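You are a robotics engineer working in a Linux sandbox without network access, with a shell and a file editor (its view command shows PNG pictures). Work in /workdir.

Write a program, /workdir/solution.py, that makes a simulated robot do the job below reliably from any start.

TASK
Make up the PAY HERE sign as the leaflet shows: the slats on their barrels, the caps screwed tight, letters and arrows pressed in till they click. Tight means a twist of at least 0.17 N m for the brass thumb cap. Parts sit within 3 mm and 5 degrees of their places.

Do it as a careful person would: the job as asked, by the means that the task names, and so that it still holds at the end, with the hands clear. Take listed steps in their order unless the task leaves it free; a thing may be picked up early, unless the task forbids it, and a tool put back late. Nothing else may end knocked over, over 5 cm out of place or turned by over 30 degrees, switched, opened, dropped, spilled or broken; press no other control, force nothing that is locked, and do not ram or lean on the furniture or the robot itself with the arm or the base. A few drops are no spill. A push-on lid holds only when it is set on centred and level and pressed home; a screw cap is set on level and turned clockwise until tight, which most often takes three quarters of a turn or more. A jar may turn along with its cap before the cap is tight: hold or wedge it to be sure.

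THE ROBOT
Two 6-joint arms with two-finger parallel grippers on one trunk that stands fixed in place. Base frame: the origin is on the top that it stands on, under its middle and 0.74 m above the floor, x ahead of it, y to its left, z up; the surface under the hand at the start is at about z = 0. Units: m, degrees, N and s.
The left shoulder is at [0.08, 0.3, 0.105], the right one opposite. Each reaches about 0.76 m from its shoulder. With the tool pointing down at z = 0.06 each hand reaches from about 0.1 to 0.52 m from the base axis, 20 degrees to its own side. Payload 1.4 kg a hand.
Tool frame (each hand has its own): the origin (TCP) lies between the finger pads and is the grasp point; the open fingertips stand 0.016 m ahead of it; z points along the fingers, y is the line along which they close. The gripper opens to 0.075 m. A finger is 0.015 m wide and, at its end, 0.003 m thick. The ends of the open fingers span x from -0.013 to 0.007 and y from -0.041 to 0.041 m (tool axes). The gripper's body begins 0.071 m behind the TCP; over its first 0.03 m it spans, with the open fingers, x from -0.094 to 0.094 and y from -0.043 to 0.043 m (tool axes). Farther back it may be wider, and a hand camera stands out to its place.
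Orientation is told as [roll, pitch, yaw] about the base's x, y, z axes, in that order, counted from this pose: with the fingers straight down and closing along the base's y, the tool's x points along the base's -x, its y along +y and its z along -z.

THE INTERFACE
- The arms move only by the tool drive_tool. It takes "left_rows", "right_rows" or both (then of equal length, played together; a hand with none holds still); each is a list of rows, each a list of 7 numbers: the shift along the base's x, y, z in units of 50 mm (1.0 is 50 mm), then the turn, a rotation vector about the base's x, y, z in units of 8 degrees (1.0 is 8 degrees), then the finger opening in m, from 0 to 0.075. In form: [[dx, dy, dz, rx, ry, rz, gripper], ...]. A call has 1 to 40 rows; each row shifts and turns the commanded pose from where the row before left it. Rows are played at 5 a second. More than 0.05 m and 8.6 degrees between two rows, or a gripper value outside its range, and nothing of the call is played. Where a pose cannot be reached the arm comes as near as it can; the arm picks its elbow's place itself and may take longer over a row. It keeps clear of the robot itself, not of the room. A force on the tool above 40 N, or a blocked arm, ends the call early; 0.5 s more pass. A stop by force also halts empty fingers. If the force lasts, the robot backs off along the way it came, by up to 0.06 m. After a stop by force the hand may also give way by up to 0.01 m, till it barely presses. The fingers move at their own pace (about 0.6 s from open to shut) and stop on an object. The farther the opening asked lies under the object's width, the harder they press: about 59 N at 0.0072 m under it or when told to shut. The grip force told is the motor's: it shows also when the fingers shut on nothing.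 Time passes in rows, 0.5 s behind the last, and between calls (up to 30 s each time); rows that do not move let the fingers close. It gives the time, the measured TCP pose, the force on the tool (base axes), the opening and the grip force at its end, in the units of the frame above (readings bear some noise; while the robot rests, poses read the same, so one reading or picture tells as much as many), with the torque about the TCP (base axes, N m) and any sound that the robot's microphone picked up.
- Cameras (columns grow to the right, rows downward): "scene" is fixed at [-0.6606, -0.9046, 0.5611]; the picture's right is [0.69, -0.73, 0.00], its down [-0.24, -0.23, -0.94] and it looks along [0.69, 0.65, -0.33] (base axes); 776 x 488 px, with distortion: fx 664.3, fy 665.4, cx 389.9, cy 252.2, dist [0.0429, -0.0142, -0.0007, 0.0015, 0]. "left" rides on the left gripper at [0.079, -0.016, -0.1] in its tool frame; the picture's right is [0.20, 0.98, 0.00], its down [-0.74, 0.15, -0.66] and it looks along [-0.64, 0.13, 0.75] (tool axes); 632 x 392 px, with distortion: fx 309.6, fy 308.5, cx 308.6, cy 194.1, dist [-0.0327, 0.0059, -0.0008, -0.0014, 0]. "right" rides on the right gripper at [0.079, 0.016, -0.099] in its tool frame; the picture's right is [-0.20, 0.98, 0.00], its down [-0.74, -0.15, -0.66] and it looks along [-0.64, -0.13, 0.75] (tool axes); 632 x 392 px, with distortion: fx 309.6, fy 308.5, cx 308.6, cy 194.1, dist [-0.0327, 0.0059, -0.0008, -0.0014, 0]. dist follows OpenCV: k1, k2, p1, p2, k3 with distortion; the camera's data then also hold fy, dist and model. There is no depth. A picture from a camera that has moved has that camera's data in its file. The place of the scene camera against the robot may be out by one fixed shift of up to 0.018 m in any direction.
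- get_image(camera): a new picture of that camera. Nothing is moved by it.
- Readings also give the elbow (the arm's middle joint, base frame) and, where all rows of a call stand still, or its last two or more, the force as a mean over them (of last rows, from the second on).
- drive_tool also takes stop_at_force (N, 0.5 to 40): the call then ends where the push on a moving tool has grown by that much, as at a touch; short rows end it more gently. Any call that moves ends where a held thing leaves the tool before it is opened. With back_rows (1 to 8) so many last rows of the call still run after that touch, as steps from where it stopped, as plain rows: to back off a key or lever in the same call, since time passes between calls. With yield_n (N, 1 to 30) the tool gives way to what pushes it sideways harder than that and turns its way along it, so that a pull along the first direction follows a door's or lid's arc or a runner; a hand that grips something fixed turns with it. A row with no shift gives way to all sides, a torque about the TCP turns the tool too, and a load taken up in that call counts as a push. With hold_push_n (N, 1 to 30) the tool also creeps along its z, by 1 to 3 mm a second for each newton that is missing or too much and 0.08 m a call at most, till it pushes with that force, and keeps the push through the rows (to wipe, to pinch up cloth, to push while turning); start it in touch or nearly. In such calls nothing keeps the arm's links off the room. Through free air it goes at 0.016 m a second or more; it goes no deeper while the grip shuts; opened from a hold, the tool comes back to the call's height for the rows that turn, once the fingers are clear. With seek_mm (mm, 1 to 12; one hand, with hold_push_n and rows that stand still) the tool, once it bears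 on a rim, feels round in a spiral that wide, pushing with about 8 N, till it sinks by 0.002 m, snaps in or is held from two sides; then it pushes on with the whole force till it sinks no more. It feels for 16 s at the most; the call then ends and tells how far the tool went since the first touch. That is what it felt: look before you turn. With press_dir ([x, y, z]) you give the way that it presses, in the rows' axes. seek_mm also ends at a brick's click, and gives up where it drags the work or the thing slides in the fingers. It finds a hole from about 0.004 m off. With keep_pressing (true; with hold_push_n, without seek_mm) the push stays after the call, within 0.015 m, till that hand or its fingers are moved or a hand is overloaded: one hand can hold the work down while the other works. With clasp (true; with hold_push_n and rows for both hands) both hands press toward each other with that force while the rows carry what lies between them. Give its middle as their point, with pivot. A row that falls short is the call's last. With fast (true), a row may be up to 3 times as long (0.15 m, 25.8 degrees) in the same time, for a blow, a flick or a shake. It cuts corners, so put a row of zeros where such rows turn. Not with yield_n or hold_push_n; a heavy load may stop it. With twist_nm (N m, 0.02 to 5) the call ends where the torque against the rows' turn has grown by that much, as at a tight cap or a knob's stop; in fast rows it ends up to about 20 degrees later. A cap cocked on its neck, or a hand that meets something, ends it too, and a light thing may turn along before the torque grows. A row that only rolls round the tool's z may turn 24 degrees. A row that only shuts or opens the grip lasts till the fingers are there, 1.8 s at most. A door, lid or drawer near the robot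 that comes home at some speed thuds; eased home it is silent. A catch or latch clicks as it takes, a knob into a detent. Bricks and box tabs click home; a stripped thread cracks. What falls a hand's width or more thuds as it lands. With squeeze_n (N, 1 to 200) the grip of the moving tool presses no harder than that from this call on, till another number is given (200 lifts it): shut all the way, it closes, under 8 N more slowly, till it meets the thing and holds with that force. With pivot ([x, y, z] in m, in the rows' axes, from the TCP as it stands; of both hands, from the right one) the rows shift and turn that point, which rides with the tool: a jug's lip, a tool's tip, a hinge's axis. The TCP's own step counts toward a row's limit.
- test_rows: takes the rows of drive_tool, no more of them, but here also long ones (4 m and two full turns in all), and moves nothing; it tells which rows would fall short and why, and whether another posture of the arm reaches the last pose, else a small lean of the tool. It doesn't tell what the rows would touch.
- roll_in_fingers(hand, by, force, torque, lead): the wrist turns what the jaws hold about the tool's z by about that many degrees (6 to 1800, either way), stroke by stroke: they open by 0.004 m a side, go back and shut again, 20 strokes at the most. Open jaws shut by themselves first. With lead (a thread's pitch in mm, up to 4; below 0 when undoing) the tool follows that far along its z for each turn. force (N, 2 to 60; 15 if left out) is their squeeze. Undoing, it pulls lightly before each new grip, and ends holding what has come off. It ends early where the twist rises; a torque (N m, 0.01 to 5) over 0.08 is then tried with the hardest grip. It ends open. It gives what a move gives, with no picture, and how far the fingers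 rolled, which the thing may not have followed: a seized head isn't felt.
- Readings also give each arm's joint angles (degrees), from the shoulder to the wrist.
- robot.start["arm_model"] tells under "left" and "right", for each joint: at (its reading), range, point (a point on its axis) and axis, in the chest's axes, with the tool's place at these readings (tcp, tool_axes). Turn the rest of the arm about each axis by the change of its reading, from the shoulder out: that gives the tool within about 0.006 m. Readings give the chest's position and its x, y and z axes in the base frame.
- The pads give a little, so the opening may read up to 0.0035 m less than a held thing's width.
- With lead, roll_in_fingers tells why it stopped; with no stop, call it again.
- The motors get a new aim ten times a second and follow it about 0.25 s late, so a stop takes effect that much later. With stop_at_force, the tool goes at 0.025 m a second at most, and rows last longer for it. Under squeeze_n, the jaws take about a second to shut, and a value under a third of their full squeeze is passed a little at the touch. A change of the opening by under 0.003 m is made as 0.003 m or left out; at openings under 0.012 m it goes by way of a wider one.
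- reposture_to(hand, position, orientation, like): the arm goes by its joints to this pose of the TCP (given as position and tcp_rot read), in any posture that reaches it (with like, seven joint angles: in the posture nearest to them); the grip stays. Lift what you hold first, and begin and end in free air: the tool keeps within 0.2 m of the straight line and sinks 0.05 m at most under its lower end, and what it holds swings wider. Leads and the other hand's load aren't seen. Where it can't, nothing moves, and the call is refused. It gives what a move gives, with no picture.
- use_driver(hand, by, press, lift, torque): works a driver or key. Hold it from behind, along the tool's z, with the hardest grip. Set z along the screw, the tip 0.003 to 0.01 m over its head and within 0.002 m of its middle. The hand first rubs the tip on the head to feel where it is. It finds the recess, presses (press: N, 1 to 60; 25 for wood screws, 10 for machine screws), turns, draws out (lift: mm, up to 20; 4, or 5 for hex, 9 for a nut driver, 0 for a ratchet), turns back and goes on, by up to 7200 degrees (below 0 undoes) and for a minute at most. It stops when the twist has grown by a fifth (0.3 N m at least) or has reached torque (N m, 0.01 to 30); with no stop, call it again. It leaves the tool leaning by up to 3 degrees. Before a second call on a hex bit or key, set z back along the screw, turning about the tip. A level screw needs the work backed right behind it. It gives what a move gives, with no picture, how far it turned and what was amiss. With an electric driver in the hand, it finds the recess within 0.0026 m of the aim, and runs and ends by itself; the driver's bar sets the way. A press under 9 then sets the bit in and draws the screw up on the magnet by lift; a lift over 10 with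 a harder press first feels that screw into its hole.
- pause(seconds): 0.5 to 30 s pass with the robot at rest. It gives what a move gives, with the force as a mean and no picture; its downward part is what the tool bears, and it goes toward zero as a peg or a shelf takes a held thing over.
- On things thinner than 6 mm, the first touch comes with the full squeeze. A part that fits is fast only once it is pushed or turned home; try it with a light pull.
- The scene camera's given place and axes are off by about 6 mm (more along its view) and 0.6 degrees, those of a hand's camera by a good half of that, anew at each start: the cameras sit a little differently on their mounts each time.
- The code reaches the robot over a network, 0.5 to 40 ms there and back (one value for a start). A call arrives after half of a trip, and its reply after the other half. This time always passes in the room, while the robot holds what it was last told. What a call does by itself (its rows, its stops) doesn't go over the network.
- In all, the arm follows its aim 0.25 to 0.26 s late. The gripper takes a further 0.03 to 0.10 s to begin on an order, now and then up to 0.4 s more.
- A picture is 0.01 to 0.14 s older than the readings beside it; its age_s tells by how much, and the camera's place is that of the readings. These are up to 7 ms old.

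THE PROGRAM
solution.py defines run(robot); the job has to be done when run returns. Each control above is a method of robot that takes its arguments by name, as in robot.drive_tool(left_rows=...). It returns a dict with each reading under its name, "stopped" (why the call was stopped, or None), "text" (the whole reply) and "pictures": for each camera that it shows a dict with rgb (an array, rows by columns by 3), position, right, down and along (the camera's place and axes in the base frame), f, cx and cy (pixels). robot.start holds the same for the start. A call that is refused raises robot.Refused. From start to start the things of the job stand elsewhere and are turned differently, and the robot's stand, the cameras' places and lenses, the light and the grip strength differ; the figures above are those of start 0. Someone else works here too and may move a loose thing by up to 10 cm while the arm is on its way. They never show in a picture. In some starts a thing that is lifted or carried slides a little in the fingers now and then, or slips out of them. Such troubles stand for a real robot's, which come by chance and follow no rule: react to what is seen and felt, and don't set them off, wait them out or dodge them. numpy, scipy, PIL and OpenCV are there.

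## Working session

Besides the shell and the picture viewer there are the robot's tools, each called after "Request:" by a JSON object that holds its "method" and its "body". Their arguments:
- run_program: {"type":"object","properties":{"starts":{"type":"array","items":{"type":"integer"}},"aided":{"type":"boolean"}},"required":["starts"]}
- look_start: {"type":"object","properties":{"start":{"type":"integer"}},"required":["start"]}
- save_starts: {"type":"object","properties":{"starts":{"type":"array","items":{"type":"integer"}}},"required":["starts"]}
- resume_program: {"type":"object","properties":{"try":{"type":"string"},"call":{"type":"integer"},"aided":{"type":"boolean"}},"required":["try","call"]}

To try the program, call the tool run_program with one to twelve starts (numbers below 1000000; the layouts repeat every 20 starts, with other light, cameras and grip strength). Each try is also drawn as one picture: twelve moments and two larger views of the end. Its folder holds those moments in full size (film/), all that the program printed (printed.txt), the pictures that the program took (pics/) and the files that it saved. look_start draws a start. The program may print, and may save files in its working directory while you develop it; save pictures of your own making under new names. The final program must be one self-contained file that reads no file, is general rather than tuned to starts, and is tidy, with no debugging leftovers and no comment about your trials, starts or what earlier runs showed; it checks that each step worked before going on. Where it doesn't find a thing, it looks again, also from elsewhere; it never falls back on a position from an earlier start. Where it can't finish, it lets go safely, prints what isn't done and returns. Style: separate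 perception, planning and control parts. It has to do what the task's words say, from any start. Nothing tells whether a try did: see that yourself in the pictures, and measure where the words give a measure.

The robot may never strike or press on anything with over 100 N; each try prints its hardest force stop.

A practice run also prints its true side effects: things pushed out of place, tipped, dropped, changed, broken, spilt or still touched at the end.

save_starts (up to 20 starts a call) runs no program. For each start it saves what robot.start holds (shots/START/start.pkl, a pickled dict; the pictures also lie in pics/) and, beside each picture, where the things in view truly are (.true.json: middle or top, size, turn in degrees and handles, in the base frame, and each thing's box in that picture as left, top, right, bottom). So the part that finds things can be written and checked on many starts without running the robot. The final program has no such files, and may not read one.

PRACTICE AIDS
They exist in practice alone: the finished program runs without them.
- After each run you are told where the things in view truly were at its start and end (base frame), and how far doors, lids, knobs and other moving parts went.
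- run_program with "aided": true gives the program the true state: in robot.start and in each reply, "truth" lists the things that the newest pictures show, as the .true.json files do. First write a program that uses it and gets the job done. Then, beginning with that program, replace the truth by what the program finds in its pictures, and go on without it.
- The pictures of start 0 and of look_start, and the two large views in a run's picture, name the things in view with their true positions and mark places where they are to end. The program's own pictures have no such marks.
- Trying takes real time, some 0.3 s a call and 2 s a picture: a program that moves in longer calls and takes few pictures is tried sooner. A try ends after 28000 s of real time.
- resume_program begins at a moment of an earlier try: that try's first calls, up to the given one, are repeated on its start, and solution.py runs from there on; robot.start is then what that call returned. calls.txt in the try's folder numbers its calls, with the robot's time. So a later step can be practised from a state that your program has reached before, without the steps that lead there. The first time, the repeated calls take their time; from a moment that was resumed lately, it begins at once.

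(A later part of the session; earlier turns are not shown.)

```bash
cd /workdir; cat src/60_planning.py
```

```text
# =====================================================================
# Planning: grasps, places to set a part down, and ways through the air
# =====================================================================

# Where a part can be pinched: x, y (mm), the direction away from the camera (degrees), width (mm), cost.
PINCHES = {
    "E": [(-1, 0, 0, 44, 0), (-1, 0, 180, 44, 0), (-1.5, 0, 90, 25.8, 0.5), (-1.5, 0, -90, 25.8, 0.5)],
    "H": [(0, 0, 90, 32.6, 0), (0, 0, -90, 32.6, 0), (11, 0, 0, 44, 0.5), (-11, 0, 180, 44, 0.5)],
    "P": [(-9, 0, 0, 44, 0), (-9, 0, 180, 44, 0), (0, 8, 90, 32, 0.7), (0, 8, -90, 32, 0.7)],
    "R": [(-10, 0, 0, 44, 0), (-10, 0, 180, 44, 0), (-0.7, 8.5, 90, 32.2, 0.7), (-0.7, 8.5, -90, 32.2, 0.7)],
    "A": [(6.5, 0, 0, 44, 0), (-6.5, 0, 180, 44, 0)],
    "Y": [(0, -12, -90, 10.3, 0.5), (6, 0, 0, 44, 0), (-6, 0, 180, 44, 0)],
    "arrow": [(0, 9, 90, 12.4, 0), (0, 0, 0, 44, 1), (0, 0, 180, 44, 1)],
    "barrel": [(0, 0, heading, 20, 0) for heading in range(0, 360, 15)],
    "cap": [(0, 0, heading, 25, 0) for heading in range(0, 360, 15)],
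    **{slat: [(0, 0, 0, 56, 0), (0, 0, 180, 56, 0)] for slat in SLATS},
}
# Pinches that are good enough to fetch a part, but not to fit it.
ROUGH_PINCHES = {
    "A": [(1.6 * s, -16.6, heading * s, 36.7, 1) for s in (-1, 1) for heading in (73, -107)],
    "Y": [(0, -17, 90, 10.3, 1)],
    "arrow": [(0, 15, -90, 12.4, 1)] + [(7 * s, -9.8, heading * s, 26.3, 1) for s in (-1, 1) for heading in (130, -50)],
    **{slat: [(x, 0, heading, 56, abs(x) / 12) for x in (-50, -25, 25, 50) for heading in (0, 180)] for slat in SLATS},
}
# The strokes' free ends, which take little room to pinch: x, y (mm), outward direction (degrees), width (mm).
STROKE_ENDS = {
    "A": [(13.3, -20.5, -73.5, 10.3), (-13.3, -20.5, -106.5, 10.3)],
    "Y": [(11.2, 18.7, 61, 9.8), (-11.2, 18.7, 119, 9.8)],
    "H": [(11.1 * s, 17 * t, 90 * t, 10.4) for s in (-1, 1) for t in (-1, 1)],
    "P": [(-10.8, -17, -90, 10.4)],
}
PINCH_DEPTH = {"barrel": 0.013, "cap": 0.0105}
LIFT = 0.022
REGRASP_COST = 9.0
STRAIGHTEST_ELBOW = 28 * DEG
PARKED = np.array([55, -5, 115, 75, 0, 0]) * DEG
SURVEY = np.array([(swing, 6, 99, 81, -40, -75) for swing in (65, 35, 5, -20, -45)] + [(-40, 0, 100, 78, 0, 0)]
                  + [(swing, 4, 101, 81, 40, 85) for swing in (-70, -45, -20, 5, 30, 58)]) * DEG
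LOOKOUTS = np.array([(swing, *reach, sway, roll) for swing in range(-100, 101, 20)
                     for reach in ((-14, 114, 80), (4, 98, 80), (22, 78, 83), (40, 54, 85))
                     for sway in (-35, 0, 35) for roll in (-110, -55, 0, 55, 110)]) * DEG


def mirrored(hand, q):
    return q * (SIDE[hand], 1, 1, 1, SIDE[hand], SIDE[hand])


def alike(tools, T):
    """Which of these tool poses are much the same as the pose T."""
    turned_alike = np.einsum("...ij,ij", tools[..., :3, :3], T[:3, :3]) > 1 + 2 * np.cos(22 * DEG)
    return turned_alike & (norm(tools[..., :3, 3] - T[:3, 3]) < 0.02)


@dataclass(eq=False)
class Grasp:
    offset: np.ndarray   # the tool in the part's axes
    width: float
    opening: float
    tilt: float          # about the line along which the fingers close
    cost: float
    square: bool         # whether the pads lie flat on the part from the first
    settled: np.ndarray  # the offset once the squeeze has turned the part flat to the pads
    laid: np.ndarray     # how the part is to stand over a resting place as it is let go
    rest: np.ndarray     # and how it then comes to rest


@dataclass(eq=False)
class Carry:
    """One trip of a part, to its slot or to a place from where it is easier to take."""
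    cost: float
    hand: str
    grasp: Grasp
    goal: np.ndarray
    final: bool


def pinch_grasp(kind, pinch, tilt, lean=0, askew=0, square=True):
    """The grasp with the tool tilted in its fingers' plane, leaning across it and turned askew; None if too shallow."""
    x, y, heading, width, cost = pinch
    cost += abs(tilt) / 8 + (tilt / 20) ** 2 + abs(lean) / 5 + (lean / 12) ** 2 + abs(askew) / 8
    tilt, lean, askew, width = tilt * DEG, lean * DEG, askew * DEG, width * MM
    opening = min(MAX_OPENING, round(width + (0.012 if lean else 0.014) + 0.012 * abs(askew), 3))
    slope = width / 2 * abs(np.tan(lean))
    depth = min(PINCH_DEPTH.get(kind, 0.009) + slope, HEIGHT[kind] - 0.001 - (opening / 2 + 0.002) * abs(np.sin(lean)))
    depth -= 0.005 * abs(np.sin(tilt))
    if depth + 0.004 * abs(np.sin(tilt)) - slope < 0.003:
        return None
    turns = [rz(heading * DEG + share * askew) @ rx(share * lean) @ ry(-tilt) @ DOWN for share in (1, 0)]
    offset, settled = (pose(R, (x * MM, y * MM, -depth)) @ pose(None, (0, 0, -FINGERTIP)) for R in turns)
    square = square and not (lean or askew)
    return Grasp(offset, width, opening, tilt, cost, square, settled, laid(kind, (0, 0, -1)), stances(kind)[0])


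@functools.lru_cache(maxsize=None)
def grasps(kind):
    return [pinch_grasp(kind, pinch, tilt) for pinch in PINCHES[kind] for tilt in (0, 10, 20, 30, 38, -12, -24)]


def goes_round(kind, grasp):
    """Whether the open fingertips find room beside the part."""
    line = np.vstack([np.linspace(*edge[:2], 12) for edge in (FINGER_OUTER, FINGER_FRONT, FINGER_BACK)])
    points = apply(grasp.offset, np.vstack([finger_points(line, side, grasp.opening) for side in (-1, 1)])) / MM
    return all(cv2.pointPolygonTest(np.float32(footprint(kind) / MM), (x, y), True) < -1 for x, y, z in points if z < 1)


@functools.lru_cache(maxsize=None)
def rough_grasps(kind):
    pinches = [(pinch, True) for pinch in PINCHES[kind]] + [(pinch, False) for pinch in ROUGH_PINCHES.get(kind, ())]
    ways = list(itertools.product((0, 10, 20, 30, 38, -12, -24, -32, -39), (0,) if kind in SLATS else range(-35, 36, 7),
                                  (0, -14, 14) if kind in LETTERS else (0,)))
    wide = list(filter(None, (pinch_grasp(kind, pinch, *way, square) for pinch, square in pinches for way in ways)))
    narrow = [replace(grasp, opening=round(grasp.width + 0.006, 3), cost=grasp.cost + 3)
              for grasp in wide if grasp.square]
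    ends = [pinch_grasp(kind, (x, y, outward + back, width, 3), tilt, lean, square=False)
            for x, y, outward, width in STROKE_ENDS.get(kind, ())
            for back in (0, 180) for tilt, lean, askew in ways if abs(lean) < 25 and not askew]
    ends = [replace(grasp, opening=round(grasp.width + 0.009, 3)) for grasp in ends if grasp]
    return wide + narrow + [grasp for grasp in ends if goes_round(kind, grasp)]


@functools.lru_cache(maxsize=None)
def slanting_grasps(kind):
    """Grasps across a part's sides from any direction, on points of its outline that lie about opposite each other."""
    ring = footprint(kind)
    outline = np.vstack([np.linspace(a, b, 12) for a, b in zip(ring, np.roll(ring, -1, axis=0))])
    options, levels = [], (0,) if kind in BRASS else np.arange(-20, 21, 4) * MM
    for heading, level in itertools.product(np.arange(0, 360, 7.5) * DEG, levels):
        along, across = (outline @ rz(heading)[:2, :2]).T
        along, across = along[along < level + 0.008], across[along < level + 0.008]
        if along.min(initial=1) > level - 0.002:
            continue
        miss = sum(np.abs(along[np.abs(across - end) < 0.0006] - level).min() for end in (across.min(), across.max()))
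        width = np.ptp(across)
        middle = pose(rz(heading)) @ pose(None, (level, across.min() + width / 2, middle_of(kind)[2]))
        if miss < 0.3 * width and width < 0.056:
            cost = 20 * miss / width + 100 * norm(middle[:3, 3] - middle_of(kind))
            for slant, reach, roll in itertools.product(np.arange(0, 181, 5) * DEG, (0.0, 0.003, 0.006), (0, np.pi)):
                offset = middle @ pose(ry(-slant) @ DOWN @ rz(roll)) @ pose(None, (0, 0, reach - FINGERTIP))
                options.append(Grasp(offset, width, round(width / 0.002) * 0.002 + 0.015, slant, cost + 3 - 500 * reach,
                                     False, offset, None, None))
    return options


def awkwardness(options, T):
    """For each grasp, what it costs to have the hand on a part that lies as T on a bare top at the height 0."""
    tools = T @ np.array([grasp.offset for grasp in options])
    cost, openings = np.full(len(options), np.inf), np.array([grasp.opening for grasp in options])
    tilt = np.arccos(np.clip(-tools[:, 2, 2], -1, 1)) / DEG
    lean = np.abs(np.arcsin(np.clip(tools[:, 2, 1], -1, 1))) / DEG
    for opening in np.unique(openings):
        chosen = (openings == opening) & (tilt < 55) & (lean < 26)
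        points = apply(tools[chosen], np.vstack([gripper_points(hand, opening) for hand in HANDS]))
        room = points[..., 2].min(axis=1, initial=1)
        cost[chosen] = np.where(room > 0.0015, 6 * np.exp(-np.abs(room) / 0.002), np.inf)
    return cost + (tilt / 25) ** 3 + lean / 5 + (lean / 12) ** 2


def next_stances(kind, down):
    """Where a toppled part may be turned to: its downward direction as it is let go, its rest, and a cost."""
    azimuth = np.arctan2(down[1], down[0])
    if overturn(laid(kind, down)) == 1:
        short = 0.45 * tipping_point(kind, azimuth)
        return [(downward(azimuth, abs(end - share * short)), stances(kind)[0], 3 * share)
                for share in (0.5, 0.75, 1) for end in (0, np.pi)[:1 + (kind == "barrel")]]
    edges = [-T[2, :3] for T in stances(kind)
             if abs(T[2, 2]) < 0.1 and kind in LETTERS and steadiness(kind, T) > 14 * DEG]
    azimuths = [np.arctan2(y, x) for x, y, _ in edges] or np.arange(0, 360, 15) * DEG
    return [(downward(azimuth, (90 + short) * DEG), laid(kind, downward(azimuth, 90 * DEG)), short / 2)
            for azimuth in azimuths for short in (3, 9)]


def turning_grasps(kind, T, stay):
    """The grasps that turn a part, toppled into the pose T, toward upright; with stay, also those that only move it."""
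    down, options = -T[2, :3], slanting_grasps(kind)
    present = laid(kind, down)
    taking = awkwardness(options, present)
    options, taking = list(itertools.compress(options, np.isfinite(taking))), taking[np.isfinite(taking)]
    result = []
    for aim, rest, extra in next_stances(kind, down) + [(down, present, 1.5 * REGRASP_COST)] * stay:
        release = laid(kind, aim)
        costs = taking + awkwardness(options, release) + extra + [grasp.cost for grasp in options] if options else []
        result += [replace(options[k], cost=costs[k], laid=release, rest=rest)
                   for k in np.argsort(costs)[:120] if np.isfinite(costs[k])]
    return sorted(result, key=lambda grasp: grasp.cost)


def pokes(spot):
    """The ways to set a corner of the shut fingertips on this spot of a part's top."""
    options = []
    for heading, (tilt, cost) in itertools.product(range(0, 360, 15), ((9, 0), (18, 1), (-9, 1.5), (27, 3))):
        offset = (pose(rz(heading * DEG) @ ry(-tilt * DEG) @ DOWN, (*spot, 0))
                  @ pose(None, (-FINGER_CORNER * np.sign(tilt), 0, -FINGERTIP)))
        options.append(Grasp(offset, 0, 0, tilt * DEG, cost, True, offset, None, None))
    return options


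@functools.lru_cache(maxsize=None)
def gripper_points(hand, opening):
    """Points on the outside of the gripper, its camera and the wrist, in the tool's axes."""
    flank = np.linspace(FINGER_OUTER[:2], np.array([(-5.6, 2, 15.8), (-28, 6, -13)]) * MM, 4)[1:]
    root = np.array([(8, 21, -38), (-30, 21, -37), (-66, 19, -35), (-70, 0, -35), (-94, 10, -71)]) * MM
    edges = [FINGER_OUTER, FINGER_FRONT, FINGER_BACK, root, *flank]
    line = np.vstack([np.linspace(a, b, 5)[:-1] for edge in edges for a, b in zip(edge, edge[1:])])
    cube = np.array(list(itertools.product((-1, 0, 1), (-1, 0, 1), (-1, 1))))
    body = [(x, y, z) for x in (-0.094, -0.06, -0.025, 0.012) for y in (-0.05, -0.017, 0.017, 0.05)
            for z in (-0.071, -0.11) if z > -0.1 or abs(y) > 0.04]
    wrist = [(x, y, z) for x in (-0.085, -0.005) for y in (-0.04, 0.04) for z in (-0.16, -0.22)]
    return np.vstack([finger_points(line, -1, opening), finger_points(line, 1, opening), body, wrist,
                      CAMERA_MOUNT[hand][:3, 3] + (0.006, 0, -0.006) + 0.02 * cube])


def skin(kind):
    """Points all over a slat's underside, or all round a small part."""
    if kind in SLATS:
        return np.array([(x, y, -HEIGHT[kind]) for x in np.linspace(-0.15, 0.15, 21) for y in (-0.028, 0, 0.028)])
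    return np.vstack([at_height(np.vstack([footprint(kind), (0, 0)]), z) for z in (0, -HEIGHT[kind])])


class Obstacles:
    """The bench's height map, grown by a few margins."""
    CORE, TIGHT, NEAR, WIDE = -0.002, 0.002, 0.006, 0.014

    def __init__(self, heights):
        self.grown = {}
        for margin in (self.CORE, self.TIGHT, self.NEAR, self.WIDE):
            grow = cv2.dilate if margin > 0 else cv2.erode
            self.grown[margin] = grow(heights, disc(2 * abs(margin) / FINE.pace + 1.5))

    def room(self, points, margin):
        """The least height of a cloud of points, or of each of many, over the grown map."""
        return np.min(points[..., 2] - FINE.value(self.grown[margin], points), axis=-1)

    def crowding(self, points):
        core, tight = (np.clip(-self.room(points, margin), 0, 0.02) for margin in (self.CORE, self.TIGHT))
        return ((core > 0) * 35 + core * 2500 + (tight > 0) * 7 + tight * 300
                + (self.room(points, self.NEAR) < -0.001) * 2.0 + (self.room(points, self.WIDE) < -0.001) * 0.7)


class Planner:
    def __init__(self, world):
        self.world, self.estimator = world, world.estimator
        self.failures = []                  # tool poses that did not work, with their hands
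        self.detours = defaultdict(list)    # the grasps with which a kind was set down since one was last fitted

    def slack(self, hand, T):
        """How far the joints stay from their limits at these tool poses; negative if out of reach."""
        q, (low, high) = self.estimator.joints(hand, T), self.estimator.limits(hand)
        return np.minimum(np.minimum(q - low, high - q).min(axis=-1), (q[..., 2] - STRAIGHTEST_ELBOW) / 3)

    def visit_cost(self, hand, poses, options, obstacles, rise=LIFT):
        """For each of a part's poses and each grasp, the cost of bringing the tool there from above."""
        tools = poses[:, None] @ np.array([grasp.offset for grasp in options])
        slack = np.minimum(self.slack(hand, tools), self.slack(hand, raised(tools, rise)))
        cost = np.where(slack > 1.5 * DEG, 2 * np.exp(-slack / (5 * DEG)), np.inf)
        openings = np.array([grasp.opening for grasp in options])
        for opening in np.unique(openings):
            chosen = np.isfinite(cost) & (openings == opening)
            if chosen.any():
                low = tools[chosen]
                room = np.minimum(*(body_room(hand, self.estimator.joints(hand, T), opening)
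                                    for T in (low, raised(low, rise))))
                cost[chosen] += np.where(room > -0.004, 6 * np.exp(-np.maximum(room, -0.004) / 0.005), np.inf)
                cost[chosen] += obstacles.crowding(apply(low, gripper_points(hand, opening)))
        for failed in (T for other, T in self.failures if other == hand):
            cost += 5 * alike(tools, failed)
        return cost

    def allows(self, hand, tools, opening, obstacles, margin=Obstacles.TIGHT, room=0.0, load=()):
        """Whether the tool can have these poses without meeting anything."""
        points = np.vstack([gripper_points(hand, opening), *load])
        return ((self.slack(hand, tools) > 1.5 * DEG) & (obstacles.room(apply(tools, points), margin) > room)
                & (body_room(hand, self.estimator.joints(hand, tools), opening, load) > 0.003))

    def taking_cost(self, hand, poses, options, obstacles):
        return self.visit_cost(hand, poses, options, obstacles) + [grasp.cost for grasp in options]

    def fitting_cost(self, hand, slot, obstacles):
        """The poses in which a part fills its slot, and for each of them and each grasp the cost of fitting it."""
        turns = np.arange(0, 360, 15) if slot.kind in BRASS else (0, 180) if slot.kind == "H" else (0,)
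        seats = self.world.place_of(slot) @ pose(rz(np.array(turns) * DEG))
        cost = self.visit_cost(hand, seats, grasps(slot.kind), obstacles, LEAD_IN[slot.kind] + 0.008)
        if slot.kind == "cap":   # leave room for a first stroke
            cost = cost + np.minimum(np.roll(cost, 7, axis=0), 3)
        tilts = np.abs([grasp.tilt for grasp in grasps(slot.kind)])
        return seats, cost + np.where(tilts > (0 if slot.kind == "cap" else 21 * DEG), np.inf, tilts / (4 * DEG))

    def resting_places(self, kind, obstacles):
        """Poses on the free, level tops between the arms, over which a part can be set down."""
        poses = []
        for x, y in itertools.product(np.arange(0.09, 0.47, 0.02), np.arange(-0.44, 0.45, 0.02)):
            floor = self.world.floor(x, y)[0]
            if kind in SLATS or (floor == 0 and abs(y) < 0.3 or abs(floor - PLATE_SIZE[2]) < 0.002) and (
                    obstacles.room(at_height(circle(0.018 if kind in BRASS else 0.028, 12, (x, y)), floor),
                                   obstacles.NEAR) > -0.002
                    and obstacles.room(np.array([[x, y, floor]]), obstacles.WIDE) > -0.002):
                poses += [flat(x, y, floor, yaw * DEG) for yaw in range(0, 360, 15 if kind in SLATS else 30)]
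        poses = np.array(poses).reshape(-1, 4, 4)
        if kind in SLATS:
            underside = apply(raised(poses, HEIGHT[kind]), skin(kind))
            level = np.abs(FINE.value(obstacles.grown[obstacles.TIGHT], underside) - underside[..., 2]) < 0.002
            poses = poses[(obstacles.room(underside, obstacles.NEAR) > -0.002) & level[:, 15:48].all(axis=1)]
        return poses

    def direct_carry(self, part, slot, obstacles):
        options, plans = grasps(part.kind), []
        for hand in HANDS:
            seats, cost = self.fitting_cost(hand, slot, obstacles)
            cost += np.inf if overturn(part.pose) else self.taking_cost(hand, part.pose[None], options, obstacles)
            seat, k = np.unravel_index(np.argmin(cost), cost.shape)
            plans.append(Carry(cost[seat, k], hand, options[k], seats[seat], True))
        return min(plans, key=lambda plan: plan.cost)

    def onward_cost(self, part, places, rest, slot, obstacles):
        """For each place, what it costs to go on from there with a part that has come to this rest."""
        if overturn(rest):
            same, options = 1, turning_grasps(part.kind, rest, stay=False)[:60:2]
            costs = [self.taking_cost(hand, places @ rest, options, obstacles) for hand in HANDS if options]
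            costs = costs or np.full((1, len(places), 1), np.inf)
        else:
            same = 12 if slot.kind in BRASS else 1   # a round part's turn makes no difference
            costs = [self.taking_cost(hand, places[::same] @ rest, grasps(slot.kind), obstacles)
                     + self.fitting_cost(hand, slot, obstacles)[1].min(axis=0) for hand in HANDS]
        distance = norm(places[:, :2, 3] - self.world.place_of(slot)[:2, 3])
        return (np.minimum(np.repeat(np.min(costs, axis=(0, 2)), same), 30 + 50 * distance)
                + 2 * norm(places[:, :2, 3] - part.pose[:2, 3]))

    def laying_cost(self, hand, places, grasp, obstacles):
        """For each place, the cost of setting the part down there."""
        laying = replace(grasp, offset=grasp.laid @ grasp.settled)
        return self.visit_cost(hand, places, [laying], obstacles)[:, 0]

    def staged_carry(self, part, slot, obstacles):
        """The best trip to a resting place on the way to the slot."""
        places = self.resting_places(part.kind, obstacles)
        choice = turning_grasps(part.kind, part.pose, stay=True) if overturn(part.pose) else rough_grasps(part.kind)
        plans, onward, detours = [Carry(np.inf, None, None, None, False)], {}, self.detours[part.kind]
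        for hand in HANDS if len(places) and choice else ():
            taking = self.taking_cost(hand, part.pose[None], choice, obstacles)[0]
            for earlier in detours[:-1]:   # what has not helped so far is better done another way
                taking += 2 * alike(np.array([grasp.offset for grasp in choice]), earlier.offset)
            best = [k for k in np.argsort(taking)[:10] if np.isfinite(taking[k])]
            for k in best:
                grasp = choice[k]
                if grasp.rest.tobytes() not in onward:
                    onward[grasp.rest.tobytes()] = self.onward_cost(part, places, grasp.rest, slot, obstacles)
                cost = taking[k] + self.laying_cost(hand, places, grasp, obstacles) + onward[grasp.rest.tobytes()]
                plans.append(Carry(cost.min() + REGRASP_COST * (1 + len(detours) / 2), hand, grasp,
                                   places[np.argmin(cost)], False))
        return min(plans, key=lambda plan: plan.cost)

    def resting_place(self, hand, part, grasp, slot):
        """Where to set down a part that is held with this grasp; for want of a free place, where it was."""
        obstacles = Obstacles(self.world.heights())
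        places = self.resting_places(part.kind, obstacles)
        if len(places):
            cost = (self.laying_cost(hand, places, grasp, obstacles)
                    + self.onward_cost(part, places, grasp.rest, slot, obstacles))
            if np.isfinite(cost.min()):
                return places[np.argmin(cost)]
        return part.pose @ inv(grasp.laid)

    def next_carry(self, slots):
        """The easiest trip of any part toward any of these slots, as part, slot and carry; None if there is none."""
        world, stock, plans = self.world, self.world.stock(), []
        begun = {world.slot_under(part): part for part in stock if world.slot_under(part) in slots}
        for part in stock:
            fitting = [slot for slot in slots if slot.kind == part.kind and (begun.get(slot) is part or not begun)]
            obstacles = Obstacles(world.heights(without=part)) if fitting else None
            for slot in fitting:
                carry = self.direct_carry(part, slot, obstacles)
                in_the_way = any(other is not part and gap(other.pose, carry.goal) < 0.03 for other in world.loose)
                plans.append((carry.cost + 2 * gap(part.pose, carry.goal) + 30 * in_the_way, part, slot, carry))
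        if plans and not begun and min(plan[0] for plan in plans) > REGRASP_COST:
            for part, slot in {part: slot for _, part, slot, _ in plans}.items():
                carry = self.staged_carry(part, slot, Obstacles(world.heights(without=part)))
                plans.append((carry.cost, part, slot, carry))
        plans = [plan for plan in plans if np.isfinite(plan[0])]
        return min(plans, key=lambda plan: plan[0])[1:] if plans else None

    def poke(self, slot, spot, hand_in_use, near):
        """The hand and its pose in the slot's axes for pressing on this spot; best like the pose near."""
        seat = raised(self.world.place_of(slot), 0.004)
        obstacles, options = Obstacles(self.world.heights()), pokes(spot)
        turns = norm(turn_vector(np.array([(seat @ option.offset)[:3, :3] @ near[:3, :3].T for option in options])))
        cost = np.array([self.taking_cost(hand, seat[None], options, obstacles)[0]
                         + (turns / (20 * DEG) if hand == hand_in_use else 8) for hand in HANDS])
        side, k = np.unravel_index(np.argmin(cost), cost.shape)
        return HANDS[side], options[k].offset

    def stroke(self, hand, seat, grasp):
        """The least and the greatest angle to which a cap can be turned from the pose seat with this grasp."""
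        angles = np.arange(-250, 251, 5) * DEG
        free = self.allows(hand, seat @ pose(rz(angles)) @ grasp.offset, grasp.opening, Obstacles(self.world.heights()))
        return (np.max(angles[~free & (angles < 0)], initial=angles[0]) + 7 * DEG,
                np.min(angles[~free & (angles > 0)], initial=angles[-1]) - 7 * DEG)

    def next_lookout(self, hand_in_use):
        """The hand and the joint readings from which most is to be found; None if all has been looked at."""
        obstacles, best = Obstacles(self.world.heights()), (1.5, None)
        for hand in HANDS:
            view = self.world.last_view[hand]
            tools, cover = self.estimator.tool(hand, LOOKOUTS, 0), view.cover(grow=15)
            free = self.allows(hand, tools, 0.03, obstacles, obstacles.WIDE, 0.05)
            free &= tools[:, 1, 3] * SIDE[hand] > -0.1
            ease = 1 if hand == hand_in_use else 0.7
            for q, tool in zip(LOOKOUTS[free], tools[free]):
                gain = ease * self.world.doubt @ clearness(view, tool @ view.mount, cover)
                best = max(best, (gain, (hand, q)), key=lambda choice: choice[0])
        return best[1]

    def reachable_above(self, hand, T, rise, opening, load):
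        """A pose over T, drawn back toward the arm's base as far as the joints ask."""
        inward = (BASE[hand] - T[:3, 3]) * (1, 1, 0)
        inward /= norm(inward)
        poses = np.array([pose(turn(np.cross((0, 0, 1), inward) * lean) @ T[:3, :3],
                               T[:3, 3] + rise * (inward * back + (0, 0, 1)))
                          for lean, back in itertools.product(np.arange(0, 31, 3) * DEG, (0, 0.3, 0.6, -0.4))])
        free = self.allows(hand, poses, round(opening, 3), Obstacles(self.world.heights()), Obstacles.NEAR, 0.005, load)
        return poses[np.argmax(free)] if free.any() else raised(T, min(rise, LIFT))

    def route(self, hand, start, goal, opening, load=()):
        """Joint readings to pass through, so that the hand and the points of its load stay clear on the way."""
        obstacles = Obstacles(self.world.heights())
        points = np.vstack([gripper_points(hand, round(opening, 2)), *load])

        def drawn_in(q, share, swung, aside):
            return q + share * (np.r_[q[0] * (1 - swung) + aside * DEG, np.array([-8, 108, 80]) * DEG, q[4:]] - q)

        @functools.lru_cache(maxsize=None)
        def room(a, b):
            q = np.linspace(a, b, int(np.abs(np.subtract(a, b)).max() / (2 * DEG)) + 2)
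            reached = apply(self.estimator.tool(hand, q, 0), points)
            return np.stack([obstacles.room(reached, obstacles.WIDE), obstacles.room(reached, obstacles.TIGHT),
                             body_room(hand, q, opening, load)], axis=-1)

        ends = [(share, 0, 0) for share in (0, 0.15, 0.3, 0.5, 0.75, 1)] + [(share, 0.6, 0) for share in (0.3, 0.6, 1)]
        ends += [(share, 0, aside) for share in (0.55, 0.9) for aside in (-28, -14, 14, 28)]
        best = (-np.inf, [goal])
        for up, down in sorted(itertools.product(ends, ends), key=lambda pair: np.abs(pair).sum()):
            way = list(dict.fromkeys(map(tuple, (start, drawn_in(start, *up), drawn_in(goal, *down), goal))))
            if len(way) < 2:
                break
            rooms = np.concatenate([room(a, b) for a, b in zip(way, way[1:])])
            growth = np.array([0.003, 0.003, 0.001]) * (np.arange(len(rooms))[:, None] - 1)
            wanted = np.minimum((0.016, 0.016, 0.012), np.minimum(rooms[0] + growth, rooms[-1] + growth[::-1]))
            spare = np.sum(np.clip((rooms - wanted).min(axis=0), -0.05, 0) * (0.2, 1, 1))
            if spare > best[0] + 0.0005:
                best = (spare, [np.array(q) for q in way[1:]])
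            if spare >= 0:
                break
        log('route', hand, 'spare', best[0] * 1000) if -1 < best[0] < 0 else None  #D
        return best[1]
```

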